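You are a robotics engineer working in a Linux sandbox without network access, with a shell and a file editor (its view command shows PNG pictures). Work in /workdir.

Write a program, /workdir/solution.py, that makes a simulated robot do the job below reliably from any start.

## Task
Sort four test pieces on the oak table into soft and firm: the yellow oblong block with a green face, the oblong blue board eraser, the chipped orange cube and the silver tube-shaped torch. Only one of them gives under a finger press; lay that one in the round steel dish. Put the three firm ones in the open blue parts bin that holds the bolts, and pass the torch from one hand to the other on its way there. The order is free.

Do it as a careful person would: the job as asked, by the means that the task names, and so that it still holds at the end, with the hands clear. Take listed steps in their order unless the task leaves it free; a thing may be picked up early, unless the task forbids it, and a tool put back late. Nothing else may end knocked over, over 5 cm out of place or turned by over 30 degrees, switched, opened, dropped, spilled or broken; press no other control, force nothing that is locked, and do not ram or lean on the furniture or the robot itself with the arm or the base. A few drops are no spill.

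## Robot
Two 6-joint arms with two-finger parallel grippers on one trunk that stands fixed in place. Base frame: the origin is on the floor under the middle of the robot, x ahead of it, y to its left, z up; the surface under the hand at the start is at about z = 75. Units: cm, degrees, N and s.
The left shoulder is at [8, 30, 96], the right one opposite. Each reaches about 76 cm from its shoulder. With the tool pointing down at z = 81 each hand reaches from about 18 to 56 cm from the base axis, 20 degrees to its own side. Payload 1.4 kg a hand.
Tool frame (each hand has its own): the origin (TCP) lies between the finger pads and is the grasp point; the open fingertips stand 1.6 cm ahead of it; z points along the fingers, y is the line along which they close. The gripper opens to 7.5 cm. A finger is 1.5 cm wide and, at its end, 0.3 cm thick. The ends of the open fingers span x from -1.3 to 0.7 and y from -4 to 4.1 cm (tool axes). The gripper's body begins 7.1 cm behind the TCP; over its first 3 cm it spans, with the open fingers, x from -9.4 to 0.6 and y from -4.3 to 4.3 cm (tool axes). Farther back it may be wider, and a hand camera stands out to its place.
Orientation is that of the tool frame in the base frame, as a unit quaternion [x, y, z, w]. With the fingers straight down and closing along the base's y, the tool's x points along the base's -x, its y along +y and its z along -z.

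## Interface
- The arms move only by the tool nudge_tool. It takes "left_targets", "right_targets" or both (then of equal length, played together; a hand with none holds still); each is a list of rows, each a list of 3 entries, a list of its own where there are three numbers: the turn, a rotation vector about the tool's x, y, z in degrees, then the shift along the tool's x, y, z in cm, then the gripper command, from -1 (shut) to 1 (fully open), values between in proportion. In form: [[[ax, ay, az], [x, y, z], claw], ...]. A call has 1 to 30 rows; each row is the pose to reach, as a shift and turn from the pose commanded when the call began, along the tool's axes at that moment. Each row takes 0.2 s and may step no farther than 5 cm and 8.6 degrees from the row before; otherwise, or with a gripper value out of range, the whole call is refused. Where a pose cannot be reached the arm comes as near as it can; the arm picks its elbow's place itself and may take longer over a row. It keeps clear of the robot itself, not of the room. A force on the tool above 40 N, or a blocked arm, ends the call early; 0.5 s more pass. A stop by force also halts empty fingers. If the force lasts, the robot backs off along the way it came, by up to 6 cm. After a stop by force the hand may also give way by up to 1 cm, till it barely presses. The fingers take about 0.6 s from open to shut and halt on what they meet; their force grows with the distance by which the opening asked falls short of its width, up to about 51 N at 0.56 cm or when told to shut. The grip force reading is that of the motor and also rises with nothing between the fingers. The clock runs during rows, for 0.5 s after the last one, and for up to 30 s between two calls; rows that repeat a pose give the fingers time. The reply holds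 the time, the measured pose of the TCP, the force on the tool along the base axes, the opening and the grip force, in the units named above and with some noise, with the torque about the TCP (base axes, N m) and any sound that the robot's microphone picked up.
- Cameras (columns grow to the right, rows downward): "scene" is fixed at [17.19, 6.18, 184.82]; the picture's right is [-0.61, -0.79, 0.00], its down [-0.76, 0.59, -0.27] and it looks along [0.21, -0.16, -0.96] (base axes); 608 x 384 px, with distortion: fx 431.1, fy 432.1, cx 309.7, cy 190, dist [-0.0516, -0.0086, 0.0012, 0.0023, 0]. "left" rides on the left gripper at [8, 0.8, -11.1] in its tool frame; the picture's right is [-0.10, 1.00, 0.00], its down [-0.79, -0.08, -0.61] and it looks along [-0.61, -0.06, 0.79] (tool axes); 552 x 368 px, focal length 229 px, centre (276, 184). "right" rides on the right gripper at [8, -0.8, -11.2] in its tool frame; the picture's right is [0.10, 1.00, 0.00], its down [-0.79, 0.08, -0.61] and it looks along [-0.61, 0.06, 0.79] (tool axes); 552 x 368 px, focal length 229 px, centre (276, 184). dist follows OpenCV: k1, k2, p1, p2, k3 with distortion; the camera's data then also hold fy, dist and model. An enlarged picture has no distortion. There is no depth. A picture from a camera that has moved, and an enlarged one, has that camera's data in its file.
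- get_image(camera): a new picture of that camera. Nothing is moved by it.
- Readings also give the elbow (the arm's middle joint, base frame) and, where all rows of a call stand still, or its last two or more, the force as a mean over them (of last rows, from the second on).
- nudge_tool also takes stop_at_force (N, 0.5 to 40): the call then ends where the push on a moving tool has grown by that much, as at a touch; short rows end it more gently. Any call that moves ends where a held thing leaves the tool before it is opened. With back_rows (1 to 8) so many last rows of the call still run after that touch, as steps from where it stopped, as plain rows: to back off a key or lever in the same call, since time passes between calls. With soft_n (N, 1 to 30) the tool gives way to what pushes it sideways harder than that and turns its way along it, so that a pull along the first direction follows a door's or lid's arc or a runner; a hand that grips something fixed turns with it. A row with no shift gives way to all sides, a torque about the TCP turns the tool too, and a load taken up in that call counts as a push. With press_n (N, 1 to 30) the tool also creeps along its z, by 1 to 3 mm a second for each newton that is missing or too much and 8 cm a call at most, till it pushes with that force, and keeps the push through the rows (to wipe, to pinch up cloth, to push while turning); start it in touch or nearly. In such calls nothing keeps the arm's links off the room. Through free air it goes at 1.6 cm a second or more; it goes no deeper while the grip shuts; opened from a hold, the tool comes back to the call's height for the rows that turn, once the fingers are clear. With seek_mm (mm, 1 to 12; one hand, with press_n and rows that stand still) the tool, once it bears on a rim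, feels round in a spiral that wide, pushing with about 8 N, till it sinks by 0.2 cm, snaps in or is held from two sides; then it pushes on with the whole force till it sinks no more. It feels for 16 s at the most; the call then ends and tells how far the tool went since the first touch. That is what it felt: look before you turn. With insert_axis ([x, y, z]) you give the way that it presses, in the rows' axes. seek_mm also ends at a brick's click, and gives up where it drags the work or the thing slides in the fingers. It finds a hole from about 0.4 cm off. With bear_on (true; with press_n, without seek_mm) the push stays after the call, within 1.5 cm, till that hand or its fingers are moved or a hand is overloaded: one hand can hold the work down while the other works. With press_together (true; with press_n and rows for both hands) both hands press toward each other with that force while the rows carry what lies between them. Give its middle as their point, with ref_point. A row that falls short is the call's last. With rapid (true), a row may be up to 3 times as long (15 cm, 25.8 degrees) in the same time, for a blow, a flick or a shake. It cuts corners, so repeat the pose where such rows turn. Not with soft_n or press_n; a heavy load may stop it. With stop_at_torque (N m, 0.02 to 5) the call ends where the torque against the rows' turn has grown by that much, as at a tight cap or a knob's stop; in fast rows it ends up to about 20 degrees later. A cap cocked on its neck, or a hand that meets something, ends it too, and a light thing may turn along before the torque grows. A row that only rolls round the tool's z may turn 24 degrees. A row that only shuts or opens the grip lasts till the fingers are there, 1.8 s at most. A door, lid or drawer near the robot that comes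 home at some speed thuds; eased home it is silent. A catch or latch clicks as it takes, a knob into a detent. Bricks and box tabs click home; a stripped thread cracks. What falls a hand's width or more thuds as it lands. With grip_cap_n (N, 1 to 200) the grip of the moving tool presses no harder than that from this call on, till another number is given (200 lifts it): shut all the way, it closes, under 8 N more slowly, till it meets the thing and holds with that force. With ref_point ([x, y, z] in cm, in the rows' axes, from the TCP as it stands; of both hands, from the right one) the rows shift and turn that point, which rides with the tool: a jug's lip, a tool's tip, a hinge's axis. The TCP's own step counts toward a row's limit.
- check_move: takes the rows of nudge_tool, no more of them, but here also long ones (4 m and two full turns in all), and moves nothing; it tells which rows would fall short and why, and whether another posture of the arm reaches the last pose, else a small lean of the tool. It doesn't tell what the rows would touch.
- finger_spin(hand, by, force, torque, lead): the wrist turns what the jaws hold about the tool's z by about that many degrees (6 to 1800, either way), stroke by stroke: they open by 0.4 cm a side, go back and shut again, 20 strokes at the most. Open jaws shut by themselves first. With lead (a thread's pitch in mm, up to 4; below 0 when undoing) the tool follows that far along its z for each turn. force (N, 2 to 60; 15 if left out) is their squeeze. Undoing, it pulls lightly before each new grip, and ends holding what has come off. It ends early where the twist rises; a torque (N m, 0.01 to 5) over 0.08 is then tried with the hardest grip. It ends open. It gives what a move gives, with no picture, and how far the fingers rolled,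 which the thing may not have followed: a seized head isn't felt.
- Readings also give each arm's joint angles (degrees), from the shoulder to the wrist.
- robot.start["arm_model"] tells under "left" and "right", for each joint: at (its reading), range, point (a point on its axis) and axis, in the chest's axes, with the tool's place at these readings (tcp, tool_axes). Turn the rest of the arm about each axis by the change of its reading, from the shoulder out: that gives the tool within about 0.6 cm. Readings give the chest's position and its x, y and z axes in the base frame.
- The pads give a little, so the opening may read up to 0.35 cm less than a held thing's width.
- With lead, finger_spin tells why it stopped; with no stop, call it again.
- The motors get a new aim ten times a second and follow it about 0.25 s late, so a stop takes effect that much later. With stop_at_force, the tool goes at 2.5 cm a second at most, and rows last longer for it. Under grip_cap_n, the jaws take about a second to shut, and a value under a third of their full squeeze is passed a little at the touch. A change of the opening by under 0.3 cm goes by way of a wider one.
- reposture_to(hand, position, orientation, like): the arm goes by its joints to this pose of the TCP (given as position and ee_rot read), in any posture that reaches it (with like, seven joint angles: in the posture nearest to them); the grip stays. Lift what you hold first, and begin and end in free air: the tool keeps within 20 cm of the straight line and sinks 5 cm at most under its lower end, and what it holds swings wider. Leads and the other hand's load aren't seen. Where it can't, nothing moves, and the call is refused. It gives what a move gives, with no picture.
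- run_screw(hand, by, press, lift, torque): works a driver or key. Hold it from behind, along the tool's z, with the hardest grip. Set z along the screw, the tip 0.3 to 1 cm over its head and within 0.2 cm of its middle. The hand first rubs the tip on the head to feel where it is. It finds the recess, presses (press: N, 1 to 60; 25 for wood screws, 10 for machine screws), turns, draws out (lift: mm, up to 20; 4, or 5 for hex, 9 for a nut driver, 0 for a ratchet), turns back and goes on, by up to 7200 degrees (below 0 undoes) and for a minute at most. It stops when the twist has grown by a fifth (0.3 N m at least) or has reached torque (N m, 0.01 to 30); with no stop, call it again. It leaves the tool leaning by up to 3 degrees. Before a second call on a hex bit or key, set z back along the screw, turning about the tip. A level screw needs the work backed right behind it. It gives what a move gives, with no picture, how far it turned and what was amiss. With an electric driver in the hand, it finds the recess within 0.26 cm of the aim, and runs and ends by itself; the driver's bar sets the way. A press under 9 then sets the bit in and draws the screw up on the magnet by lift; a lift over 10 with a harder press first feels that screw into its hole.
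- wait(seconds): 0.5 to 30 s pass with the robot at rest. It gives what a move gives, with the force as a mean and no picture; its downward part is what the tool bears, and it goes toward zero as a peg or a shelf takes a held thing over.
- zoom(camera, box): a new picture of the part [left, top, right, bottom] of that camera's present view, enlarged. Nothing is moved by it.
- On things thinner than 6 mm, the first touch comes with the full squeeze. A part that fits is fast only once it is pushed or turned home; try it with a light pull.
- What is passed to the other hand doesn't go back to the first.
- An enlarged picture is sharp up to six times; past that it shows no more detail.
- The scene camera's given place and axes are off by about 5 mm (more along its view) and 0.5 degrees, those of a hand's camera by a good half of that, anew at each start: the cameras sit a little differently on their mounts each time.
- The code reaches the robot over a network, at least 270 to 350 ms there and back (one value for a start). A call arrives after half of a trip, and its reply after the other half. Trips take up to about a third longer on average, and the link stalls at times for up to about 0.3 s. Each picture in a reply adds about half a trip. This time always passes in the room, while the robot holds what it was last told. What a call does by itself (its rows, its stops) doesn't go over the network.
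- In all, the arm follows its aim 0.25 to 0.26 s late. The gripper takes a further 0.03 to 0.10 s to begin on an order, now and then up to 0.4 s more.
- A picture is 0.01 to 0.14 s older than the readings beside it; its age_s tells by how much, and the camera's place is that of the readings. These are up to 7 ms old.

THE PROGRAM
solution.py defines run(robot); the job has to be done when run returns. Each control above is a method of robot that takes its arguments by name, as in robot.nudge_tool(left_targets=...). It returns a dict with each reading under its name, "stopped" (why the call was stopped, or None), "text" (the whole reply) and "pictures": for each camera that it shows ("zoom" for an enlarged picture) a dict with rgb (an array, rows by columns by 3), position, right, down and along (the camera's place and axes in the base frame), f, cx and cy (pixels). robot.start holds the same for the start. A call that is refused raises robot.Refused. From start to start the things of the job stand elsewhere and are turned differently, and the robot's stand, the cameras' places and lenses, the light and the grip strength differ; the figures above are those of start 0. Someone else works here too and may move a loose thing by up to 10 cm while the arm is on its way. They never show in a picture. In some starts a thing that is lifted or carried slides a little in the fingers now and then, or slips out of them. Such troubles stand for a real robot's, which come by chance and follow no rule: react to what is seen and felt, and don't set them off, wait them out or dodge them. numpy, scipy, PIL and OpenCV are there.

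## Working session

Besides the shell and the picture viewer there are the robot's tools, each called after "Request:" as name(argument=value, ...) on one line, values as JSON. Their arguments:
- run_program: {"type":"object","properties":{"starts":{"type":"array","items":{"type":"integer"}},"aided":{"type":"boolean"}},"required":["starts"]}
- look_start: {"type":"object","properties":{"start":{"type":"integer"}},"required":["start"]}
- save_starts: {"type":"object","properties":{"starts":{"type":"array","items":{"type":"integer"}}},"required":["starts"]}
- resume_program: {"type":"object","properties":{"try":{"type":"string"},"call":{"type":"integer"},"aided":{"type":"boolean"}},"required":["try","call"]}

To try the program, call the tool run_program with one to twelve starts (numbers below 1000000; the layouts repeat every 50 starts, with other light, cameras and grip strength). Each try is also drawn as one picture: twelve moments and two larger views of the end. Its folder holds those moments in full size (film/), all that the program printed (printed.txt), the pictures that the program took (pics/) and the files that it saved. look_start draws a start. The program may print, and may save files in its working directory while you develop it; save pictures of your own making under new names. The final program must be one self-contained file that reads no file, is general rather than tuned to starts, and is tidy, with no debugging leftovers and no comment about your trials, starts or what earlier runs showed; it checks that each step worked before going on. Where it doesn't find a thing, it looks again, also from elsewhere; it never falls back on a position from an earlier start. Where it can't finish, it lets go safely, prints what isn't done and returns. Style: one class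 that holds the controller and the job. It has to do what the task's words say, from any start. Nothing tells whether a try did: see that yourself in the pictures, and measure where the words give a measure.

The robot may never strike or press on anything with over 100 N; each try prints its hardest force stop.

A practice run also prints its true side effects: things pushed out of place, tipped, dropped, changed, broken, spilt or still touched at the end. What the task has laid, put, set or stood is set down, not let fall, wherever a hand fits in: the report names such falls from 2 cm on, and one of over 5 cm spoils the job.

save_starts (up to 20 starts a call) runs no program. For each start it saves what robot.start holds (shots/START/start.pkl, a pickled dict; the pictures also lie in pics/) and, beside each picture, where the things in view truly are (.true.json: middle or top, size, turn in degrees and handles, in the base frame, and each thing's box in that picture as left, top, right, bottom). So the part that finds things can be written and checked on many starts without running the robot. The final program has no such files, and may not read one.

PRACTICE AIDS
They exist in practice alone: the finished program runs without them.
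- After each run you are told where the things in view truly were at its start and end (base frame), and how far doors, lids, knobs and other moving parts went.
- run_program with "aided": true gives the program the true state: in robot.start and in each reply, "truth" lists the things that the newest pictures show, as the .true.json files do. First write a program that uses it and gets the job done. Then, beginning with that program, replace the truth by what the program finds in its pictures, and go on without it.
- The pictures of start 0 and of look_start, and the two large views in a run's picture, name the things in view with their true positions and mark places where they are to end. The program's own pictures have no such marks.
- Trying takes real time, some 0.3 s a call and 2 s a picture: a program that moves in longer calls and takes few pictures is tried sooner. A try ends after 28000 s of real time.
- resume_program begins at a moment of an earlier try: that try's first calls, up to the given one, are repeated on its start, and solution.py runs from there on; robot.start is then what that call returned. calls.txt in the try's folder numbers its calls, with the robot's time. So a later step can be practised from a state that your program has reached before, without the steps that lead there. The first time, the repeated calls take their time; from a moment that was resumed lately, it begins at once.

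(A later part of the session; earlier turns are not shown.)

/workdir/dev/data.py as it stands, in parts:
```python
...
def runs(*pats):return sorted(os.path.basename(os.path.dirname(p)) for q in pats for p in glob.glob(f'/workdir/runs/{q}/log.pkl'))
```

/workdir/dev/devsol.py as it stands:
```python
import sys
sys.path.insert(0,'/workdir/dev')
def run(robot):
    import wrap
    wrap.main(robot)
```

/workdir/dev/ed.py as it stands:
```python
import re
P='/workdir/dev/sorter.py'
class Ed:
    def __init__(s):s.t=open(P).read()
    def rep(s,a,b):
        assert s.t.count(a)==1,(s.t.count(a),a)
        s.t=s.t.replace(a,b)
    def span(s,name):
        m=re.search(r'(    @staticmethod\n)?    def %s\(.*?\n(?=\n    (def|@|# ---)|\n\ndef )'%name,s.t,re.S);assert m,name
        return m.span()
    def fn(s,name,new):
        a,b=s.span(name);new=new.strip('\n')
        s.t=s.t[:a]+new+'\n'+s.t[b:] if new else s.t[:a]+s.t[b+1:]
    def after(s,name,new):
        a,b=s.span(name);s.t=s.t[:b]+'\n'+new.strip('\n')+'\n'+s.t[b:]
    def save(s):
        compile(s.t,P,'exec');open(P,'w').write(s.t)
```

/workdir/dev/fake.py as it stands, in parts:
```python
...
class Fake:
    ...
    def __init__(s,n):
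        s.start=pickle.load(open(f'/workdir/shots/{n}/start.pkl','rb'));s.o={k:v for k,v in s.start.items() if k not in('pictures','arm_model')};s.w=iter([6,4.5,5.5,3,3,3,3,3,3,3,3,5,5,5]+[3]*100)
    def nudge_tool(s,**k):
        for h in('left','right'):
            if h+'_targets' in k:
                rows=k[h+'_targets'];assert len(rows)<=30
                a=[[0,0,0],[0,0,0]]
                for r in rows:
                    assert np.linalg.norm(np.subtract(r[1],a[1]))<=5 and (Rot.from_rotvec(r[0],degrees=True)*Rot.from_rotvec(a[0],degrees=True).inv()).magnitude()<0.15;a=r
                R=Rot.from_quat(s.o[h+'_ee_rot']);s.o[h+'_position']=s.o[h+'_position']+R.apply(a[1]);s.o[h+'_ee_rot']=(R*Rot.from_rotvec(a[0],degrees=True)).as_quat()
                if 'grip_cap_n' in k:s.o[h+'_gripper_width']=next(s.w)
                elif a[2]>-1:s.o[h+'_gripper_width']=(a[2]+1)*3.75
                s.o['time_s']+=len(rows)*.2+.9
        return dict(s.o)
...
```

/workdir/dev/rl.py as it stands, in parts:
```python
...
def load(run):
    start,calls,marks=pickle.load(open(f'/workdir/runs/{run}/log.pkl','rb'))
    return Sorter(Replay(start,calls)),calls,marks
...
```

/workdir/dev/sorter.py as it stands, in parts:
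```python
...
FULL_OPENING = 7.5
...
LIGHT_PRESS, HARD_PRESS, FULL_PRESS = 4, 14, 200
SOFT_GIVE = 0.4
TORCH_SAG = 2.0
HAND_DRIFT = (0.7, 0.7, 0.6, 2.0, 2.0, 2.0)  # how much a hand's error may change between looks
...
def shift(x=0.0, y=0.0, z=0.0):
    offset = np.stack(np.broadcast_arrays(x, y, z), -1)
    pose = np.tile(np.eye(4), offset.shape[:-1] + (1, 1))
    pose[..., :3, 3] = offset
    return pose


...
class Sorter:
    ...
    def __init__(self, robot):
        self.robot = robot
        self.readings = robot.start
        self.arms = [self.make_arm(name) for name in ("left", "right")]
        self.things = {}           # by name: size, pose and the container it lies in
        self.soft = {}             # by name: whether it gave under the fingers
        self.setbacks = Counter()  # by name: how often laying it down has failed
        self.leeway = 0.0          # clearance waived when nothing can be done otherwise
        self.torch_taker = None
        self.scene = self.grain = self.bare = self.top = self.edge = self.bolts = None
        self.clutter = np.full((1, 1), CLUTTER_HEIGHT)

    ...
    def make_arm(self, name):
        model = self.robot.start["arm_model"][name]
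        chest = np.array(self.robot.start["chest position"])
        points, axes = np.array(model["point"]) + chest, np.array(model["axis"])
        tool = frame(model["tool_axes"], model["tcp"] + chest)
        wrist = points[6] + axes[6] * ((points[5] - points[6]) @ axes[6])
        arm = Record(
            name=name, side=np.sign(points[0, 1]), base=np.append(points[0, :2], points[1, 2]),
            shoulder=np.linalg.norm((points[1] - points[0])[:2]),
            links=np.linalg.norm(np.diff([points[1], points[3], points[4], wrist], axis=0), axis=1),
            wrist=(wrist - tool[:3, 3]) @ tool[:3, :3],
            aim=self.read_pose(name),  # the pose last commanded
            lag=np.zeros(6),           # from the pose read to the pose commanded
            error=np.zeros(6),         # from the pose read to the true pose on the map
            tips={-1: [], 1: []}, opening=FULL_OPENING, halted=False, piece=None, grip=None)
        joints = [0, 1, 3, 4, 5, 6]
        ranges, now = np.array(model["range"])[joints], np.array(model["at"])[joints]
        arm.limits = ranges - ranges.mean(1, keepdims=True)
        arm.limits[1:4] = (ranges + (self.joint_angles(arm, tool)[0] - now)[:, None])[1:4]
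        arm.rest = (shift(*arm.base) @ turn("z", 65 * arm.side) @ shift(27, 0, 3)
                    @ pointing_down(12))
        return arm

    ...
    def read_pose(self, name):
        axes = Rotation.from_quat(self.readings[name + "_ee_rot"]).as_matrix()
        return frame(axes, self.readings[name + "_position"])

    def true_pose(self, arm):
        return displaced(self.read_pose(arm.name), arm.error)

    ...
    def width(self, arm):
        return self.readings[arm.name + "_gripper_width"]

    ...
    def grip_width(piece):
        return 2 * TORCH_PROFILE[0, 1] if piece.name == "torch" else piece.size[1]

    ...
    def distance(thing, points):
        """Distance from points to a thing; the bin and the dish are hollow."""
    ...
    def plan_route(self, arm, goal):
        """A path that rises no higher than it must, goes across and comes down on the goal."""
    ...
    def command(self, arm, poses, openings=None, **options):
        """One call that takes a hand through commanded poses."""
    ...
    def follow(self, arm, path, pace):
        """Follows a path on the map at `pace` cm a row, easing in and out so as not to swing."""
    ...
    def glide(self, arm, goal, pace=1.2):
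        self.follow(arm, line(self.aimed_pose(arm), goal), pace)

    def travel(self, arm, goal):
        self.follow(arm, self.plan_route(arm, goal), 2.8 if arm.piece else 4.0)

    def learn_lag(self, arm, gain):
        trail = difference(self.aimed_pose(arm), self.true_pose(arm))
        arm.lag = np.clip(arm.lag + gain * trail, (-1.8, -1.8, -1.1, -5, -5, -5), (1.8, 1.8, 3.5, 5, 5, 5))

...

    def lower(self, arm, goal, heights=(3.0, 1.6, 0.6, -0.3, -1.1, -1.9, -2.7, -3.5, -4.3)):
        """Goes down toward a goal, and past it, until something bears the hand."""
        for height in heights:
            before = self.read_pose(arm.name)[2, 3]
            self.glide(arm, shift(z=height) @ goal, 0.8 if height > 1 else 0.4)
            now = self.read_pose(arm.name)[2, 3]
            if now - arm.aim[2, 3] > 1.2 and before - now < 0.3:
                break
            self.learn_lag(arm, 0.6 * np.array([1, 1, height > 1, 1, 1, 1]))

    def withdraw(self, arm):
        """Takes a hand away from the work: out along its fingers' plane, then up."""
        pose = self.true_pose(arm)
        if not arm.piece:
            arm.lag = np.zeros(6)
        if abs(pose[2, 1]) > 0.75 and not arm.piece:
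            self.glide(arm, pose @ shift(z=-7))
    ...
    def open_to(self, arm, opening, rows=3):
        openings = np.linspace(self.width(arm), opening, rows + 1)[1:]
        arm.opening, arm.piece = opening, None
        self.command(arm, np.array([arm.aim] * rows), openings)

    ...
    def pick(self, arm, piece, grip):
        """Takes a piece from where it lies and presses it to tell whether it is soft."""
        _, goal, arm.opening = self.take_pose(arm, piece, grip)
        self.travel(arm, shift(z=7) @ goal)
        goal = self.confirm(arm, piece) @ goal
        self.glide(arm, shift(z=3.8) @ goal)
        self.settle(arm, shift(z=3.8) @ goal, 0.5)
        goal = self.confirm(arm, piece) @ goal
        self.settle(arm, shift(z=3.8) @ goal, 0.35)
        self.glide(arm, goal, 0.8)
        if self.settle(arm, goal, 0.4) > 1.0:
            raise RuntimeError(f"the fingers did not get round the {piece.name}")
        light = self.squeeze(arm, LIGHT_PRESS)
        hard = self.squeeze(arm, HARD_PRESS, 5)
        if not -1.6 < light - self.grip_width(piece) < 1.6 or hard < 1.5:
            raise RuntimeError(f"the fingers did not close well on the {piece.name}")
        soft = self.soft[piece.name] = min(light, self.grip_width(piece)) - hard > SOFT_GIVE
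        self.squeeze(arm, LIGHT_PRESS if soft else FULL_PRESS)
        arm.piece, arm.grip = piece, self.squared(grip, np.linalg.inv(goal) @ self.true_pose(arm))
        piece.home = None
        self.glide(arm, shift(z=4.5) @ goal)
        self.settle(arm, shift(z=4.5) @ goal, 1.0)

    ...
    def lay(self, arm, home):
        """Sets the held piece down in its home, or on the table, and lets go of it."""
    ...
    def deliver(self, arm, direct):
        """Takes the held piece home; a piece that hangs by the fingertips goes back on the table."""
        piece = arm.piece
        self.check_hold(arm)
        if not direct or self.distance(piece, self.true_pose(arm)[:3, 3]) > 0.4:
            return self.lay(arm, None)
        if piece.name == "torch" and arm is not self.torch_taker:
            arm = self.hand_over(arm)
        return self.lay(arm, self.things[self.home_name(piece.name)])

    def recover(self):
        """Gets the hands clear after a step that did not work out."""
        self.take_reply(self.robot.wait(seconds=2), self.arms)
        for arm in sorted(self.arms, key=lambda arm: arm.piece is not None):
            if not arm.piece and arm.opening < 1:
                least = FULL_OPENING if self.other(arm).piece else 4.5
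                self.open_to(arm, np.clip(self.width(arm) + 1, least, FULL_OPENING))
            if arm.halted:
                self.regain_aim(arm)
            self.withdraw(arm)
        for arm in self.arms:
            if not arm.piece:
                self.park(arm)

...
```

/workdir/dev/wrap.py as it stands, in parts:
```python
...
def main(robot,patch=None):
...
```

View /workdir/view/h.png

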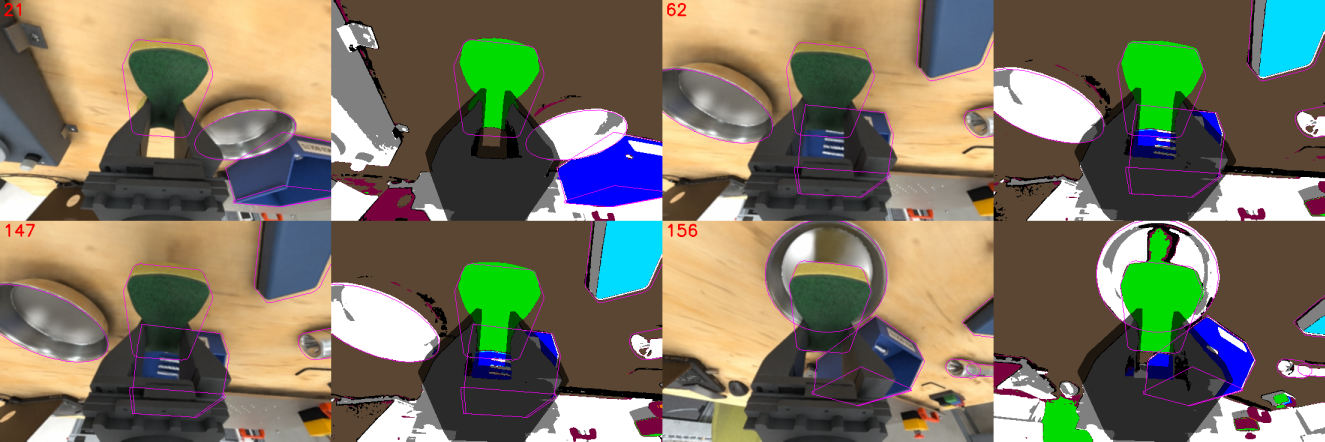

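```bash
cd /workdir/dev; python - <<'E'
from ed import Ed
e=Ed()
e.rep("SOFT_GIVE = 0.4\n","PRESS_DEPTH, SOFT_GIVE = 1.5, 0.5\n")
e.rep("opening=FULL_OPENING, halted=False, piece=None, grip=None)","opening=FULL_OPENING, shut=False, halted=False, piece=None, grip=None)")
e.rep("""        self.leeway = 0.0 ""","""        self.regrips = Counter()   # by name: how often it was put back for a better grip
        self.leeway = 0.0 """)
e.fn('lower','''
    def lower(self, arm, goal, heights=(3.0, 1.6, 0.6, -0.3, -1.1, -1.9, -2.7, -3.5, -4.3)):
        """Goes down toward a goal, and past it, until something bears the hand; then eases off."""
        free_lag = arm.lag
        for height in heights:
            before = self.read_pose(arm.name)[2, 3]
            self.glide(arm, shift(z=height) @ goal, 0.8 if height > 1 else 0.4)
            now = self.read_pose(arm.name)[2, 3]
            if now - arm.aim[2, 3] > 1.2 and before - now < 0.3:
                break
            self.learn_lag(arm, 0.6 * np.array([1, 1, height > 1, 1, 1, 1]))
            if height > 1:
                free_lag = arm.lag
        arm.lag = free_lag
        self.glide(arm, shift(z=-0.3) @ self.true_pose(arm), 0.6)
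''')
e.rep("arm.opening, arm.piece = opening, None","arm.opening, arm.shut, arm.piece = opening, False, None")
e.fn('squeeze','''
    def squeeze(self, arm, force, opening=0.0, rows=1):
        arm.opening, arm.shut = opening, True
        self.command(arm, np.array([arm.aim] * rows), grip_cap_n=force)
        return self.width(arm)
''')
e.rep("""        light = self.squeeze(arm, LIGHT_PRESS)
        hard = self.squeeze(arm, HARD_PRESS, 5)
        if not -1.6 < light - self.grip_width(piece) < 1.6 or hard < 1.5:
            raise RuntimeError(f"the fingers did not close well on the {piece.name}")
        soft = self.soft[piece.name] = min(light, self.grip_width(piece)) - hard > SOFT_GIVE
        self.squeeze(arm, LIGHT_PRESS if soft else FULL_PRESS)
""","""        self.press(arm, piece)
""")
e.after('pick','''
    def press(self, arm, piece):
        """Closes the fingers on a piece and notes whether it gives; a firm one is gripped hard."""
        light = self.squeeze(arm, LIGHT_PRESS)
        touch = min(light, self.grip_width(piece))
        hard = self.squeeze(arm, HARD_PRESS, touch - PRESS_DEPTH, 8)
        if abs(light - self.grip_width(piece)) > 1.6 or hard < 1.6:
            raise RuntimeError(f"the fingers did not close well on the {piece.name}")
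        self.soft[piece.name] = touch - hard > SOFT_GIVE
        if not self.soft[piece.name]:
            self.squeeze(arm, FULL_PRESS)
''')
e.rep("if not arm.piece and arm.opening < 1:","if arm.shut and not arm.piece:")
e.rep("""        if not direct or self.distance(piece, self.true_pose(arm)[:3, 3]) > 0.4:
            return self.lay(arm, None)
""","""        hangs = self.distance(piece, self.true_pose(arm)[:3, 3]) > 0.4 + 0.4 * self.regrips[piece.name]
        self.regrips[piece.name] += hangs
        if hangs or not direct:
            return self.lay(arm, None)
""")
e.save()
E
sed -i 's/s.w=iter(\[6,4.5,5.5,3,/s.w=iter([6,4.5,3,/' fake.py; python fake.py 53; cd ..; grep -h "squeeze . 4 \|squeeze . 14 " runs/01[234]*/log.txt | awk '{print $5,$6}' | paste - - | awk '{printf "%s/%s ", $2,$4} END {print ""}' | fold -w 200
```

```text
All four pieces are sorted.
5.8/4.42 4.06/2.97 2.97/2.97 2.97/2.94 4.98/4.96 5.81/4.48 4.18/2.96 2.93/2.96 2.96/2.93 4.98/4.98 5.81/4.46 4.16/2.97 2.94/2.97 2.97/2.97 5.02/4.98 5.83/3.95 3.52/2.98 2.95/3.0 2.98/2.95 5.0/4.97 5.8
1/4.37 4.03/2.98 2.95/2.98 2.98/2.98 4.99/4.97 5.82/4.16 3.26/5.82 4.49/4.03 2.98/2.96 2.96/2.96 2.96/4.98 4.97/5.97 4.58/4.25 2.98/2.95 3.5/3.48 2.92/5.25 5.22/5.97 4.39/4.08 2.98/2.96 2.99/2.99 2.94
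/4.96 4.96/5.82 4.5/4.19 2.96/2.95 2.98/2.96 2.96/4.99 4.97/5.82 4.49/4.03 2.98/2.96 2.98/2.96 2.94/5.04 4.98/5.84 4.52/4.2 2.98/2.96 2.98/2.96 2.98/2.96 2.98/2.96 2.98/2.96 2.96/4.98 4.96/5.97 4.68/3
.81 2.97/2.97 2.97/2.97 2.97/4.98 4.95/5.73 4.32/3.84 2.99/2.94 2.99/2.94 2.94/4.99 4.97/5.6 3.58/2.79 2.99/2.95 2.99/2.97 2.95/4.99 4.97/5.81 4.45/3.97 2.98/2.96 3.61/3.57 2.83/4.98 4.96/5.81 4.37/3.
89 3.0/2.96 3.0/2.96 2.92/5.0 4.96/5.97 4.54/4.2 2.98/2.96 2.98/2.97 2.98/2.97 2.95/4.98 4.97/5.82 4.38/3.96 2.97/2.97 3.75/2.97 2.94/4.98 4.95/5.8 4.38/4.03 2.99/2.96 2.99/2.96 2.96/5.22 5.19/5.97 3.
92/3.13 5.83/4.47 4.0/5.86 4.47/4.15 5.97/4.41 3.42/2.99 2.96/2.99 2.96/2.96 4.99/4.96 5.97/4.32 3.65/2.97 2.94/3.0 2.97/2.94 4.97/4.97 5.83/4.53 4.24/2.98 2.96/2.98 2.97/2.95 4.98/4.96 5.98/4.53 3.71
/2.99 2.96/2.97 2.97/2.97 4.98/4.96 5.98/4.55 4.21/2.99 2.94/2.99 2.99/2.96 4.99/4.97 
```

```bash
cd /workdir; for f in runs/009*/log.txt runs/01[0234]*/log.txt; do echo -n "$(dirname $f | sed 's/runs.//') "; grep "pick .* torch\|slipped\|hand_over" $f | sed 's/  */ /g; s/\[ /[/' | awk '/pick/{printf " %s%s", substr($4,1,1),$6} /slipped/{printf " SLIP"} /hand_over/{printf " ok"} END{print ""}'; done | column -c 200; dev/L 014_start54 100 114
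```

```text
100 197.9 squeeze l 4 2.98 5.0 [44.24 19.39 76.93] [43.2, 22.4, 77.2] 86.0 0
101 199.7 squeeze l 14 2.97 16.7 [44.25 19.39 76.92] [43.2, 22.4, 77.2] 86.0 0
102 201.2 squeeze l 200 2.93 56.6 [44.26 19.38 76.92] [43.3, 22.4, 77.2] 86.0 0
103 204.1 INHAND l [3.29 -0.64 2.81] [3.59 -0. -0.46] 0.0
103 204.1 STOPPED stopped in row 6 (left hand): the held thing left the tool; the commanded pose is now the measured one
103 204.1 PRINT Trying again: the torch has slipped out of the left hand.
103 204.1 recover
105 209.0 open_to l 4.5 4.5 0.2 [43.82 19.39 80.39] [42.3, 22.2, 77.2] 88.0 0
108 218.2 travel l [17.4 54.47 98.98] miss [0.2 0.2 -0.1 -0.2 -0.3 -0.5] lag [0. 0. 0.] n 1 Fz -0.2
108 218.2 survey
112 218.2 dish [53.13 -23.87 77.1] 4 14.8 0.33 [52.0, -23.7, 77.1] -81.0 0
112 218.2 bin [51.25 -2. 79.5] -1 14.0 0.88 [50.0, -2.0, 79.5] -90.0 0
112 218.2 eraser [28.44 14.94 76.5] -71 5.0 0.85 [27.5, 14.6, 76.5] 109.0 0
112 218.2 cube [44. -3.19 76.8] -92 3.0 0.53 bin [42.9, -3.0, 76.8] 180.0 0
112 218.2 sponge [53.68 -23.37 78.] 30 6.6 0.92 dish [52.6, -23.3, 78.0] 
112 218.2 torch [43.5 22.63 76.94] 89 4.4 0.72 [42.3, 22.2, 77.2] 88.0 0
113 218.2 fit torch [-0.06 0.06 0. -0.03 0. -0.6] [0.68]
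113 218.2 plan_relay torch 7.3 left [-3.5 0. 0.2] [-0.17 0. -0.98]
113 218.2 pick left torch [-3.5 0. 0.2]
114 237.5 travel l [43.32 19.07 83.96] miss [-0.2 0.3 0.2 0.4 0.2 0.7] lag [0. 0. 0.] n 1 Fz 0.5bash: column: command not found
```

```bash
cd /workdir; cat > dev/slips <<'E'
#!/bin/bash
for f in "$@"; do echo -n "$(dirname $f | sed 's/runs.//; s/_start/:/') "; grep "pick .* torch\|slipped\|hand_over" $f | sed 's/  */ /g; s/\[ /[/' | awk '/pick/{printf " %s%s", substr($4,1,1),$6} /slipped/{printf " SLIP"} /hand_over/{printf " ok"} END{printf " | "}'; done; echo
E
chmod +x dev/slips; dev/slips runs/009*/log.txt runs/01[0234]*/log.txt
```

```text
009:0  | 009:11  | 009:3  | 009:4  | 009:5  | 009:6  | 010:0  l[-3.5 ok | 010:11  l[-3.5 ok | 010:3  l[-3.5 ok | 010:4  l[-3.5 SLIP l[-3.5 ok | 010:5  l[1. ok | 010:6  l[-4.5 l[-4.5 ok | 012:10  l[-3.5 ok | 012:12  l[-4.5 ok | 012:13  l[1. ok | 012:14  l[-4.5 ok | 012:3  l[1. ok | 012:7  l[-3.5 ok | 012:8  l[1. ok | 012:9  l[-3.5 l[-3.5 ok | 013:1  l[-3.5 ok | 013:15  l[-3.5 ok | 013:16  l[-3.5 SLIP l[-3.5 SLIP l[-3.5 SLIP l[-3.5 ok | 013:17  l[1. ok | 013:18  l[1. ok | 013:19  l[-3.5 ok | 013:2  l[1. ok | 013:53  l[1. l[1. ok | 014:54  l[-3.5 SLIP l[-3.5 ok | 014:55  l[1. ok | 014:58  l[-3.5 ok | 014:61  l[-3.5 ok | 014:62  l[1. ok | 014:66  l[-3.5 ok | 014:67  l[1. ok | 014:68  l[-3.5 ok | 
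```

```bash
cd /workdir/dev; python - <<'E'
from ed import Ed
e=Ed()
e.rep("""            if arm.piece and self.width(arm) < 1.0:
""","""            if arm.piece and (self.width(arm) < 1.0 or self.readings[arm.name + "_finger_force"] < 1.5):
""")
e.save()
E
cat > inject.py <<'E'
# practice only: lets go of carried pieces to exercise the recovery
import numpy as np
def patch(sorter,out):
    C=sorter.Sorter;travel=C.travel;done=set()
    def f(S,arm,goal):
        rng=np.random.default_rng(int(abs(S.robot.start['pictures']['scene']['position'][0])*1000))
        frac=dict(zip(sorter.PIECES,rng.uniform(.45,1,4)));taker=rng.random()<.5
        p=arm.piece
        if p and p.name not in done and (p.name!='torch' or (S.torch_taker is arm)==taker):
            done.add(p.name);path=S.plan_route(arm,goal)
            S.follow(arm,path[:int(len(path)*frac[p.name])],2.8)
            out('INJECT',p.name,frac[p.name],S.true_pose(arm)[:3,3])
            S.command(arm,np.array([arm.aim]*14),[7.5]*4+[arm.opening]*10)
        return travel(S,arm,goal)
    C.travel=f
E
cat > ../solution.py <<'E'
import sys
sys.path.insert(0,'/workdir/dev')
def run(robot):
    import wrap,inject
    wrap.main(robot,inject.patch)
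E
sed -i "s/s.o\[h+'_gripper_width'\]=next(s.w)/s.o[h+'_gripper_width']=next(s.w);s.o[h+'_finger_force']=9/" fake.py; python fake.py 53
```

```text
All four pieces are sorted.
```

Request:
run_program(starts=[61,50,51,56,57], aided=true)

```text
start 61: the program ran to its end; ended at 894 s after 399 calls; force stops 0; side effects: sponge on the floor; sponge was dropped, not set down; torch was dropped, not set down; torch was let fall 13 cm into its place; picture: runs/015_start61/film.png
truly, at the start (base frame, cm): sponge middle [32.5, -30.5, 76.6]; parts dish top [39.3, -15.6, 76.4], turned -158.0 degrees; torch middle [35.0, 31.5, 77.2], turned -66.0 degrees; blue parts bin top [50.0, 3.0, 75.2], turned -90.0 degrees; board eraser middle [25.1, 10.4, 76.5], turned 28.0 degrees; chipped orange cube middle [22.0, -0.9, 76.5], turned 68.0 degrees; steel parts dish middle [39.3, -15.6, 77.1], turned -158.0 degrees; turntable power switch middle [30.2, -50.0, 82.3], turned to 0.0 degrees (shut 0.0, open 60.0); turntable mode switch middle [30.2, -55.5, 82.3], turned to 0.0 degrees (shut 0.0, open 60.0); turntable disc middle [44.5, -61.0, 82.2], turned to 0.0 degrees (shut 0.0, open 360.0); turntable speed switch middle [30.2, -61.0, 82.3], turned to 0.0 degrees (shut 0.0, open 60.0); bolt middle [45.4, 3.0, 76.2], turned -90.0 degrees; blue parts bin middle [50.0, 3.0, 79.5], turned -90.0 degrees; bolt middle [48.6, 3.0, 76.2], turned -90.0 degrees; bolt middle [51.8, 3.0, 76.2], turned -90.0 degrees; bolt middle [55.0, 3.0, 76.2], turned -90.0 degrees
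truly, at the end (base frame, cm): sponge middle [10.8, -67.9, 1.6]; parts dish top [39.3, -15.6, 76.4], turned -158.0 degrees; torch middle [47.9, 2.0, 78.4], turned 39.0 degrees; blue parts bin top [50.0, 3.0, 75.2], turned -90.0 degrees; board eraser middle [50.6, -2.2, 79.4], turned -180.0 degrees; chipped orange cube middle [42.6, 3.5, 76.5], turned 3.0 degrees; turntable mode switch middle [30.2, -55.5, 82.3], turned to 0.0 degrees (shut 0.0, open 60.0); turntable power switch middle [30.2, -50.0, 82.3], turned to 0.0 degrees (shut 0.0, open 60.0); turntable speed switch middle [30.2, -61.0, 82.3], turned to 0.0 degrees (shut 0.0, open 60.0); turntable reset button middle [30.2, -66.5, 81.7], slid to -0.0 (shut 0.0, open 0.3); turntable start button middle [30.2, -72.0, 81.7], slid to -0.0 (shut 0.0, open 0.3); turntable disc middle [44.5, -61.0, 82.2], turned to 0.0 degrees (shut 0.0, open 360.0); blue practice cube middle [49.3, 53.5, 76.8], turned -90.0 degrees; green practice cube middle [49.3, 49.7, 76.8], turned -88.0 degrees; red practice cube middle [49.3, 57.3, 76.8], turned -92.0 degrees; cube tray middle [51.2, 53.5, 75.8], turned -90.0 degrees
truly, parts that move: turntable power switch turns from 0 (shut) to 60 (open) degrees: 0 at the start, 0 to 0 on the way, 0 at the end; turntable mode switch turns from 0 (shut) to 60 (open) degrees: 0 at the start, 0 to 0 on the way, 0 at the end; turntable disc turns from 0 (shut) to 360 (open) degrees: 0 at the start, 0 to 0 on the way, 0 at the end; turntable speed switch turns from 0 (shut) to 60 (open) degrees: 0 at the start, 0 to 0 on the way, 0 at the end; yellow box stop release knob turns from 0 (shut) to 40 (open) degrees: -0 at the start, -0 to -0 on the way, -0 at the end; yellow box stop button slides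 from 0 (shut) to 5 (open) mm: -0 at the start, -0 to -0 on the way, -0 at the end; laptop enter key slides from 0 (shut) to 1 (open) mm: -0 at the start, -0 to -0 on the way, -0 at the end; mouse wheel turns from 0 (shut) to 360 (open) degrees: -0 at the start, -0 to -0 on the way, -0 at the end
Trying again: stopped in row 2 (right hand): the held thing left the tool; the commanded pose is now the measured one.
Trying again: stopped in row 1 (right hand): the held thing left the tool; the commanded pose is now the measured one.
Trying again: the cube has slipped out of the left hand.
Trying again: the torch has slipped out of the left hand.
Trying again: the torch has slipped out of the right hand.
Trying again: the eraser has slipped out of the left hand.
Not sorted: sponge.

start 50: the program ran to its end; ended at 563 s after 266 calls; force stops 0; side effects: none; picture: runs/015_start50/film.png
truly, at the start (base frame, cm): sponge middle [30.0, -25.4, 76.6]; parts dish top [56.2, -29.0, 76.4], turned 110.0 degrees; torch middle [48.1, 24.4, 77.2], turned 147.0 degrees; blue parts bin top [55.0, 3.0, 75.2], turned -90.0 degrees; board eraser middle [32.8, -1.0, 76.5], turned -142.0 degrees; chipped orange cube middle [26.5, -10.5, 76.5], turned -11.0 degrees; hex key middle [54.5, 39.0, 75.2], turned -86.0 degrees; bolt middle [50.4, 3.0, 76.2], turned -90.0 degrees; steel parts dish middle [56.2, -29.0, 77.1], turned 110.0 degrees; green practice cube middle [54.3, 49.7, 76.8], turned -88.0 degrees; turntable power switch middle [35.2, -50.0, 82.3], turned to 0.0 degrees (shut 0.0, open 60.0); bolt middle [53.6, 3.0, 76.2], turned -90.0 degrees; blue parts bin middle [55.0, 3.0, 79.5], turned -90.0 degrees; blue practice cube middle [54.3, 53.5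, 76.8], turned -90.0 degrees; bolt middle [56.8, 3.0, 76.2], turned -90.0 degrees; cube tray middle [56.2, 53.5, 75.8], turned -90.0 degrees
truly, at the end (base frame, cm): sponge middle [54.6, -28.5, 79.2]; parts dish top [56.2, -29.0, 76.4], turned 110.0 degrees; torch middle [55.3, 8.2, 77.0], turned -6.0 degrees; blue parts bin top [55.1, 3.2, 75.2], turned -89.0 degrees; board eraser middle [56.5, 1.6, 77.9], turned -178.0 degrees; chipped orange cube middle [48.9, 2.0, 76.8], turned -180.0 degrees; turntable mode switch middle [35.2, -55.5, 82.3], turned to 0.0 degrees (shut 0.0, open 60.0); turntable power switch middle [35.2, -50.0, 82.3], turned to 0.0 degrees (shut 0.0, open 60.0); turntable speed switch middle [35.2, -61.0, 82.3], turned to 0.0 degrees (shut 0.0, open 60.0); turntable reset button middle [35.2, -66.5, 81.7], slid to -0.0 (shut 0.0, open 0.3); turntable start button middle [35.2, -72.0, 81.7], slid to -0.0 (shut 0.0, open 0.3); turntable disc middle [49.5, -61.0, 82.2], turned to 0.0 degrees (shut 0.0, open 360.0); blue practice cube middle [54.3, 53.5, 76.8], turned -90.0 degrees; green practice cube middle [54.3, 49.7, 76.8], turned -88.0 degrees; red practice cube middle [54.3, 57.3, 76.8], turned -92.0 degrees; cube tray middle [56.2, 53.5, 75.8], turned -90.0 degrees
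truly, parts that move: turntable power switch turns from 0 (shut) to 60 (open) degrees: 0 at the start, 0 to 0 on the way, 0 at the end; turntable mode switch turns from 0 (shut) to 60 (open) degrees: 0 at the start, 0 to 0 on the way, 0 at the end; turntable speed switch turns from 0 (shut) to 60 (open) degrees: 0 at the start, 0 to 0 on the way, 0 at the end; turntable reset button slides from 0 (shut) to 3 (open) mm: -0 at the start, -0 to -0 on the way, -0 at the end; turntable start button slides from 0 (shut) to 3 (open) mm: -0 at the start, -0 to -0 on the way, -0 at the end; turntable disc turns from 0 (shut) to 360 (open) degrees: 0 at the start, 0 to 0 on the way, 0 at the end
Trying again: stopped in row 4 (right hand): the held thing left the tool; the commanded pose is now the measured one.
Trying again: the sponge has slipped out of the right hand.
Trying again: the cube has slipped out of the left hand.
Trying again: the torch has slipped out of the left hand.
Trying again: the eraser has slipped out of the left hand.
All four pieces are sorted.

start 51: the program ran to its end; ended at 626 s after 309 calls; force stops 0; side effects: torch was dropped, not set down; torch was let fall 12 cm into its place; picture: runs/015_start51/film.png
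truly, at the start (base frame, cm): sponge middle [32.7, -18.5, 76.6]; parts dish top [55.8, -17.8, 76.4], turned 67.0 degrees; torch middle [51.2, 18.6, 77.2], turned -143.0 degrees; blue parts bin top [55.0, 3.0, 75.2], turned -90.0 degrees; board eraser middle [38.5, 9.2, 76.5], turned 99.0 degrees; chipped orange cube middle [31.1, -1.5, 76.5], turned -117.0 degrees; bolt middle [50.4, 3.0, 76.2], turned -90.0 degrees; bolt middle [53.6, 3.0, 76.2], turned -90.0 degrees; blue parts bin middle [55.0, 3.0, 79.5], turned -90.0 degrees; steel parts dish middle [55.8, -17.8, 77.1], turned 67.0 degrees; bolt middle [56.8, 3.0, 76.2], turned -90.0 degrees; bolt middle [60.0, 3.0, 76.2], turned -90.0 degrees
truly, at the end (base frame, cm): sponge middle [56.5, -17.3, 78.0]; parts dish top [55.8, -17.8, 76.4], turned 67.0 degrees; torch middle [50.8, 3.4, 79.2], turned -40.0 degrees; blue parts bin top [55.1, 3.1, 75.2], turned -91.0 degrees; board eraser middle [37.7, -1.9, 76.5], turned 95.0 degrees; chipped orange cube middle [48.0, 2.3, 76.8], turned -5.0 degrees; turntable mode switch middle [35.2, -55.5, 82.3], turned to 0.0 degrees (shut 0.0, open 60.0); turntable speed switch middle [35.2, -61.0, 82.3], turned to 0.0 degrees (shut 0.0, open 60.0); turntable power switch middle [35.2, -50.0, 82.3], turned to 0.0 degrees (shut 0.0, open 60.0); turntable reset button middle [35.2, -66.5, 81.7], slid to -0.0 (shut 0.0, open 0.3); turntable start button middle [35.2, -72.0, 81.7], slid to -0.0 (shut 0.0, open 0.3); turntable disc middle [49.5, -61.0, 82.2], turned to 0.0 degrees (shut 0.0, open 360.0); blue practice cube middle [54.3, 53.5, 76.8], turned -90.0 degrees; red practice cube middle [54.3, 57.3, 76.8], turned -92.0 degrees; green practice cube middle [54.3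, 49.7, 76.8], turned -88.0 degrees; cube tray middle [56.2, 53.5, 75.8], turned -90.0 degrees
truly, parts that move: turntable mode switch turns from 0 (shut) to 60 (open) degrees: 0 at the start, 0 to 0 on the way, 0 at the end; turntable power switch turns from 0 (shut) to 60 (open) degrees: 0 at the start, 0 to 0 on the way, 0 at the end; turntable speed switch turns from 0 (shut) to 60 (open) degrees: 0 at the start, 0 to 0 on the way, 0 at the end; turntable reset button slides from 0 (shut) to 3 (open) mm: -0 at the start, -0 to -0 on the way, -0 at the end; turntable start button slides from 0 (shut) to 3 (open) mm: -0 at the start, -0 to -0 on the way, -0 at the end; turntable disc turns from 0 (shut) to 360 (open) degrees: 0 at the start, 0 to 0 on the way, 0 at the end; top pedestal drawer slides from 0 (shut) to 455 (open) mm: 0 at the start, 0 to 0 on the way, 0 at the end; laptop enter key slides from 0 (shut) to 1 (open) mm: -0 at the start, -0 to -0 on the way, -0 at the end
Trying again: the sponge has slipped out of the right hand.
Trying again: the sponge is not where it was.
Trying again: the sponge is not where it was.
Trying again: stopped in row 2 (right hand): the held thing left the tool; the commanded pose is now the measured one.
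Trying again: the cube has slipped out of the left hand.
Trying again: the torch has slipped out of the right hand.
Trying again: the eraser has slipped out of the left hand.
Not sorted: eraser.

start 56: the program ran to its end; ended at 610 s after 307 calls; force stops 0; side effects: none; picture: runs/015_start56/film.png
truly, at the start (base frame, cm): sponge middle [47.2, -26.4, 76.6]; parts dish top [66.4, -25.3, 76.4], turned -107.0 degrees; torch middle [42.4, 12.1, 77.2], turned -21.0 degrees; blue parts bin top [60.0, -2.0, 75.2], turned -90.0 degrees; board eraser middle [37.5, -0.1, 76.5], turned 52.0 degrees; chipped orange cube middle [42.1, -13.5, 76.5], turned 48.0 degrees; turntable power switch middle [40.2, -55.0, 82.3], turned to 0.0 degrees (shut 0.0, open 60.0); turntable mode switch middle [40.2, -60.5, 82.3], turned to 0.0 degrees (shut 0.0, open 60.0); turntable speed switch middle [40.2, -66.0, 82.3], turned to 0.0 degrees (shut 0.0, open 60.0); turntable reset button middle [40.2, -71.5, 81.7], slid to -0.0 (shut 0.0, open 0.3); turntable start button middle [40.2, -77.0, 81.7], slid to -0.0 (shut 0.0, open 0.3); hex key middle [59.5, 34.0, 75.2], turned -86.0 degrees; turntable disc middle [54.5, -66.0, 82.2], turned to 0.0 degrees (shut 0.0, open 360.0); green practice cube middle [59.3, 44.7, 76.8], turned -88.0 degrees; blue practice cube middle [59.3, 48.5, 76.8], turned -90.0 degrees; red practice cube middle [59.3, 52.3, 76.8], turned -92.0 degrees
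truly, at the end (base frame, cm): sponge middle [66.4, -24.8, 79.7]; torch middle [60.9, 2.6, 76.9], turned -6.0 degrees; board eraser middle [58.8, -2.2, 78.8], turned 94.0 degrees; chipped orange cube middle [54.1, -2.4, 76.8], turned 86.0 degrees; turntable power switch middle [40.2, -55.0, 82.3], turned to 0.0 degrees (shut 0.0, open 60.0); turntable mode switch middle [40.2, -60.5, 82.3], turned to 0.0 degrees (shut 0.0, open 60.0); turntable speed switch middle [40.2, -66.0, 82.3], turned to 0.0 degrees (shut 0.0, open 60.0); turntable reset button middle [40.2, -71.5, 81.7], slid to -0.0 (shut 0.0, open 0.3); turntable start button middle [40.2, -77.0, 81.7], slid to -0.0 (shut 0.0, open 0.3); turntable disc middle [54.5, -66.0, 82.2], turned to 0.0 degrees (shut 0.0, open 360.0)
truly, parts that move: turntable power switch turns from 0 (shut) to 60 (open) degrees: 0 at the start, 0 to 0 on the way, 0 at the end; turntable mode switch turns from 0 (shut) to 60 (open) degrees: 0 at the start, 0 to 0 on the way, 0 at the end; turntable speed switch turns from 0 (shut) to 60 (open) degrees: 0 at the start, 0 to 0 on the way, 0 at the end; turntable reset button slides from 0 (shut) to 3 (open) mm: -0 at the start, -0 to -0 on the way, -0 at the end; turntable start button slides from 0 (shut) to 3 (open) mm: -0 at the start, -0 to -0 on the way, -0 at the end; turntable disc turns from 0 (shut) to 360 (open) degrees: 0 at the start, 0 to 0 on the way, 0 at the end; top pedestal drawer slides from 0 (shut) to 455 (open) mm: 0 at the start, 0 to 0 on the way, 0 at the end; laptop enter key slides from 0 (shut) to 1 (open) mm: -0 at the start, -0 to -0 on the way, -0 at the end
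Trying again: the sponge has slipped out of the right hand.
Trying again: the fingers did not close well on the sponge.
Trying again: the cube has slipped out of the right hand.
Trying again: the cube met something on its way down.
Trying again: the torch has slipped out of the left hand.
Trying again: the eraser has slipped out of the left hand.
All four pieces are sorted.

start 57: the program ran to its end; ended at 1698 s after 729 calls; force stops 0; side effects: sponge is still touched; picture: runs/015_start57/film.png
truly, at the start (base frame, cm): sponge middle [38.3, -19.5, 76.6]; parts dish top [61.0, -33.8, 76.4], turned -158.0 degrees; torch middle [43.8, 22.3, 77.2], turned -100.0 degrees; blue parts bin top [55.0, -2.0, 75.2], turned -90.0 degrees; board eraser middle [28.2, 0.5, 76.5], turned -83.0 degrees; chipped orange cube middle [35.4, -4.3, 76.5], turned 178.0 degrees; turntable power switch middle [35.2, -55.0, 82.3], turned to 0.0 degrees (shut 0.0, open 60.0); turntable mode switch middle [35.2, -60.5, 82.3], turned to 0.0 degrees (shut 0.0, open 60.0); turntable speed switch middle [35.2, -66.0, 82.3], turned to 0.0 degrees (shut 0.0, open 60.0); turntable reset button middle [35.2, -71.5, 81.7], slid to -0.0 (shut 0.0, open 0.3); turntable start button middle [35.2, -77.0, 81.7], slid to -0.0 (shut 0.0, open 0.3); turntable disc middle [49.5, -66.0, 82.2], turned to 0.0 degrees (shut 0.0, open 360.0); bolt middle [50.4, -2.0, 76.2], turned -90.0 degrees; bolt middle [53.6, -2.0, 76.2], turned -90.0 degrees; blue parts bin middle [55.0, -2.0, 79.5], turned -90.0 degrees; bolt middle [56.8, -2.0, 76.2], turned -90.0 degrees
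truly, at the end (base frame, cm): sponge middle [17.5, -57.6, 97.0]; parts dish top [61.0, -33.8, 76.4], turned -158.0 degrees; torch middle [43.8, 22.3, 77.2], turned -100.0 degrees; blue parts bin top [55.0, -2.0, 75.2], turned -90.0 degrees; board eraser middle [28.2, 0.5, 76.5], turned -83.0 degrees; chipped orange cube middle [35.4, -4.3, 76.5], turned 178.0 degrees; turntable power switch middle [35.2, -55.0, 82.3], turned to 0.0 degrees (shut 0.0, open 60.0); turntable mode switch middle [35.2, -60.5, 82.3], turned to 0.0 degrees (shut 0.0, open 60.0); turntable speed switch middle [35.2, -66.0, 82.3], turned to 0.0 degrees (shut 0.0, open 60.0); turntable reset button middle [35.2, -71.5, 81.7], slid to -0.0 (shut 0.0, open 0.3); turntable start button middle [35.2, -77.0, 81.7], slid to -0.0 (shut 0.0, open 0.3); turntable disc middle [49.5, -66.0, 82.2], turned to 0.0 degrees (shut 0.0, open 360.0); red practice cube middle [54.3, 52.3, 76.8], turned -92.0 degrees; blue practice cube middle [54.3, 48.5, 76.8], turned -90.0 degrees; green practice cube middle [54.3, 44.7, 76.8], turned -88.0 degrees
truly, parts that move: turntable power switch turns from 0 (shut) to 60 (open) degrees: 0 at the start, 0 to 0 on the way, 0 at the end; turntable mode switch turns from 0 (shut) to 60 (open) degrees: 0 at the start, 0 to 0 on the way, 0 at the end; turntable speed switch turns from 0 (shut) to 60 (open) degrees: 0 at the start, 0 to 0 on the way, 0 at the end; turntable reset button slides from 0 (shut) to 3 (open) mm: -0 at the start, -0 to -0 on the way, -0 at the end; turntable start button slides from 0 (shut) to 3 (open) mm: -0 at the start, -0 to -0 on the way, -0 at the end; turntable disc turns from 0 (shut) to 360 (open) degrees: 0 at the start, 0 to 0 on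 the way, 0 at the end; top pedestal drawer slides from 0 (shut) to 455 (open) mm: 0 at the start, 0 to 0 on the way, 0 at the end; yellow box stop release knob turns from 0 (shut) to 40 (open) degrees: -0 at the start, -0 to -0 on the way, -0 at the end
Trying again: the sponge has slipped out of the right hand.
Trying again: stopped in row 2 (right hand): the held thing left the tool; the commanded pose is now the measured one.
Trying again: stopped in row 2 (right hand): the held thing left the tool; the commanded pose is now the measured one.
Trying again: stopped in row 3 (right hand): the held thing left the tool; the commanded pose is now the measured one.
Trying again: stopped (right hand): the held thing left the tool; the commanded pose is now the measured one.
Trying again: stopped (right hand): the held thing left the tool; the commanded pose is now the measured one.
Trying again: stopped (right hand): the held thing left the tool; the commanded pose is now the measured one.
Trying again: stopped (right hand): the held thing left the tool; the commanded pose is now the measured one.
Trying again: the cube is not where it was.
Trying again: the cube is not where it was.
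Trying again: the cube is not where it was.
Trying again: the cube is not where it was.
Trying again: the cube is not where it was.
Trying again: the cube is not where it was.
Trying again: the cube is not where it was.
Trying again: the cube is not where it was.
Trying again: the cube is not where it was.
Trying again: the cube is not where it was.
Trying again: the cube is not where it was.
Trying again: the cube is not where it was.
Trying again: the cube is not where it was.
Trying again: the cube is not where it was.
Not sorted: sponge, cube, torch, eraser.
```

```bash
cd /workdir; cp dev/devsol.py solution.py; for s in 57 61; do echo == $s; dev/L 015_start$s 14 48 | grep -v "fit\|look\|settle" | cut -c1-150; done; echo; grep -h "squeeze r 14 [45]" runs/015*/log.txt | sed 's/  */ /g' | cut -c1-60
```

```text
== 57
 15 31.8 glide r [37.82 -18.52 77.4] miss [0.1 0. 0. -0. 0. 0.3] lag [-0. -0.2 -0.2] n 1 Fz 2.3
 16 34.1 squeeze r 4 5.82 3.1 [37.87 -18.58 77.23] [38.4, -19.4, 76.6] 
 17 38.1 squeeze r 14 4.35 6.9 [37.94 -18.57 77.28] [38.4, -19.5, 76.6] 
 18 40.2 INHAND r [-0.52 -0.1 1.3] [-0.72 0. 1.15] 4.35
 18 40.2 glide r [37.82 -18.52 81.9] miss [-0.5 -0.4 -0.9 -0.8 1. 0.2] lag [-0. -0.2 -0.2] n 1 Fz -2.1 [37.8, -19.8, 80.1] 
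 22 43.0 lay right dish
 23 47.8 INJECT sponge 0.45132726238336235 [48.21 -21.54 86.57]
 24 53.5 INHAND r [3.86 -0.2 9.23] [-0.58 0. 1.37] 4.35
 24 53.5 PRINT Trying again: the sponge has slipped out of the right hand.
 24 53.5 recover
 26 57.7 open_to r 5.35 5.31 0.1 [48.32 -21.48 86.6] [48.3, -21.9, 76.6] 
 27 62.2 travel r [17.42 -54.46 99.] miss [0.1 -0.1 -0.4 0.4 0.4 -0.] lag [0. 0. 0.] n 1 Fz -2.3
 27 62.2 survey
 31 62.2 dish [61.5 -33.5 77.1] -4 14.8 0.85 [61.0, -33.8, 77.1] -158.0 0
 31 62.2 bin [55.37 -1.75 79.5] -1 14.0 0.92 [55.0, -2.0, 79.5] -90.0 0
 31 62.2 eraser [28.5 0.63 76.5] -82 5.0 0.79 [28.2, 0.5, 76.5] -83.0 0
 31 62.2 torch [43.94 22.3 76.94] -98 4.4 0.67 [43.8, 22.3, 77.2] -100.0 0
 31 62.2 cube [35.87 -4.12 76.5] -3 3.0 0.75 [35.4, -4.3, 76.5] 178.0 0
 31 62.2 sponge [48.63 -21.69 76.6] -32 6.6 0.94 [48.3, -21.9, 76.6] 
 32 62.2 plan_carry sponge 1.0 right [0. 0. 0.8] [0.57 0. -0.82]
 32 62.2 pick right sponge [0. 0. 0.8]
 33 73.8 travel r [48.69 -21.63 84.4] miss [-0.2 -0.1 0.2 0.1 0.5 0.3] lag [0. 0. 0.] n 1 Fz -0.2
 36 77.8 glide r [48.38 -21.75 81.2] miss [0.2 -0. 0.6 0.3 -0.5 0.1] lag [0. 0. 0.] n 1 Fz 1.2
 41 85.2 glide r [48.88 -21.87 77.4] miss [0.1 0.1 0.1 -0.1 0.3 0.] lag [-0.2 -0. -0.4] n 1 Fz 1.4
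 42 87.1 squeeze r 4 5.82 3.8 [49.04 -21.92 77.3] [48.4, -21.7, 76.6] 
 43 89.6 STOPPED stopped in row 2 (right hand): the held thing left the tool; the commanded pose is now the measured one
 43 89.6 PRINT Trying again: stopped in row 2 (right hand): the held thing left the tool; the commanded pose is now the measured one.
 43 89.6 recover
 45 94.4 open_to r 5.38 5.31 4.2 [49.15 -21.83 77.4] [48.6, -21.8, 76.6] 
 47 97.2 STOPPED stopped in row 2 (right hand): the held thing left the tool; the commanded pose is now the measured one
 47 97.2 PRINT Trying again: stopped in row 2 (right hand): the held thing left the tool; the commanded pose is now the measured one.
 47 97.2 recover
== 61
 15 31.6 glide r [33.5 -29.26 77.4] miss [0.2 -0.1 0. 0. -0.3 -0.1] lag [-0.2 0. -0.3] n 1 Fz 2.6
 16 33.7 squeeze r 4 5.97 2.8 [33.65 -29.31 77.39] [32.5, -30.4, 76.6] 
 17 36.3 STOPPED stopped in row 2 (right hand): the held thing left the tool; the commanded pose is now the measured one
 17 36.3 PRINT Trying again: stopped in row 2 (right hand): the held thing left the tool; the commanded pose is now the measured one.
 17 36.3 recover
 19 41.1 open_to r 5.55 5.86 2.5 [33.66 -29.32 77.41] [32.5, -30.4, 76.6] 
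 22 50.5 travel r [17.43 -54.48 99.] miss [0.2 0.1 -0.3 0.5 0.2 0.3] lag [0. 0. 0.] n 1 Fz 0.5
 22 50.5 survey
 27 60.9 travel l [39.85 42.3 99.] miss [0. 0. 0.1 -0.8 0.6 0.2] lag [0. 0. 0.] n 1 Fz 1.2
 30 65.4 STOPPED stopped in row 1 (right hand): the held thing left the tool; the commanded pose is now the measured one
 30 65.4 PRINT Trying again: stopped in row 1 (right hand): the held thing left the tool; the commanded pose is now the measured one.
 30 65.4 recover
 33 73.0 travel l [17.43 54.46 99.] miss [0. -0.1 -0.1 0.2 0.2 -0.1] lag [0. 0. 0.] n 1 Fz -0.7
 33 73.0 survey
 38 82.9 travel l [39.85 42.3 99.] miss [-0.1 0.3 0.1 -0.3 0.3 0.5] lag [0. 0. 0.] n 1 Fz 1.0
 41 89.3 travel l [36.93 21.71 99.] miss [0.2 0.1 0. -0.2 0.1 0.3] lag [0. 0. 0.] n 1 Fz 1.7
 44 95.5 travel l [27.82 -1.14 99.] miss [-0.1 0.3 -0.2 0.4 0.3 0.4] lag [0. 0. 0.] n 1 Fz -2.4
 47 101.7 travel l [50.25 -0.98 99.] miss [-0.1 -0.1 0.3 -0.1 -0.6 -0.4] lag [0. 0. 0.] n 1 Fz -2.9

 17 37.7 squeeze r 14 4.35 7.4 [ 29.77 -24.92 77.31] [30.0, 
 17 38.0 squeeze r 14 4.34 7.8 [ 31.69 -18.13 77.29] [32.7, 
 97 198.4 squeeze r 14 4.83 7.9 [ 45.45 -14.87 78.56] [46.7,
 17 35.5 squeeze r 14 4.4 7.4 [ 48.41 -26.4 77.42] [47.2, -2
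 17 38.1 squeeze r 14 4.35 6.9 [ 37.94 -18.57 77.28] [38.4, 
291 638.8 squeeze r 14 4.12 12.8 [35.02 2.45 87.73] [35.2, 1
```

```bash
cd /workdir; python - <<'E'
import pickle,numpy as np
for d,a,b in(('015_start57',14,42),('015_start61',14,40),('015_start50',14,30),('014_start61',14,42),('014_start62',14,42),('014_start67',14,42)):
  st,calls,marks=pickle.load(open(f'runs/{d}/log.pkl','rb'))
  print(d,' '.join(f"{i}{'!' if o['stopped'] else ''}:{o['right_gripper_width']}/{o['right_finger_force']}" for i,(n,k,o) in enumerate(calls,1) if a<=i<=b and 'right_position' in o))
  del calls,marks
E
```

```text
015_start57 15:7.49/0.0 16:5.82/3.1 17:4.35/6.9 18:4.35/6.4 19:4.35/6.2 20:4.35/6.5 23:4.35/6.8 24:4.35/0.0 25:4.35/0.0 26:5.31/0.1 27:5.31/0.0 33:7.49/0.0 34:7.49/0.1 36:7.49/0.1 37:7.49/0.0 38:7.49/0.1 40:7.49/0.1 41:7.49/0.1 42:5.82/3.8
015_start61 15:7.51/0.1 16:5.97/2.8 17!:4.87/5.9 18:4.55/6.7 19:5.86/2.5 20:5.39/4.4 21:5.89/3.0 22:5.8/6.1 27:5.39/4.1 28:5.89/2.9 30!:5.57/3.1 31:5.57/3.3 32:5.57/3.4 33:5.57/4.0 38:5.57/3.4 39:5.57/3.3
015_start50 14:7.5/0.0 15:7.5/0.1 16:5.82/2.8 17:4.35/7.4 18!:4.54/5.8 19:4.36/5.6 20:4.36/6.0 21:4.36/5.7 22:4.36/6.3 25:4.36/6.2 26:4.32/0.1 27:4.32/0.0 28:5.32/0.1 29:5.32/0.1
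014_start61 14:7.51/0.1 15:7.51/0.1 16:5.97/2.9 17:3.92/6.9 18:3.13/11.4 19:2.44/14.5 20:2.29/17.0 23:3.54/8.1 24:3.54/8.5 27:3.54/8.8 28:3.54/8.4 29:3.54/7.9 30:3.54/8.4 33:3.54/8.2 34:3.54/8.4 35:3.54/8.0 36:3.54/8.4 37:3.65/8.4 38:3.8/8.1 39:4.03/7.8 40:7.51/0.1 41:7.51/0.0 42:7.51/0.0
014_start62 15:7.51/0.1 16:5.97/2.9 17:4.32/7.6 18:3.65/9.0 19:2.92/11.2 20:2.4/16.2 21:2.75/12.5 24:3.51/8.6 25:3.51/8.1 28:3.51/8.4 29:3.51/8.5 30:3.51/8.6 33:3.51/8.1 34:3.51/7.6 35:3.51/8.4 36:3.56/8.0 37:3.62/8.5 38:7.51/0.2 39:7.51/0.0 40:7.51/0.0
014_start67 14:7.5/0.0 15:7.5/0.1 16:5.98/2.6 17:4.53/8.0 18:3.71/10.7 19:2.88/13.6 20:2.63/15.9 23:3.9/7.9 24:3.9/8.1 27:3.9/8.0 28:3.9/8.3 29:3.9/8.3 32:3.9/8.1 33:3.9/7.8 34:3.9/8.4 35:3.9/8.8 36:3.9/8.2 37:3.95/8.2 38:4.01/7.9 39:4.12/8.2 40:7.49/0.1 41:7.5/0.1 42:7.5/0.1
```

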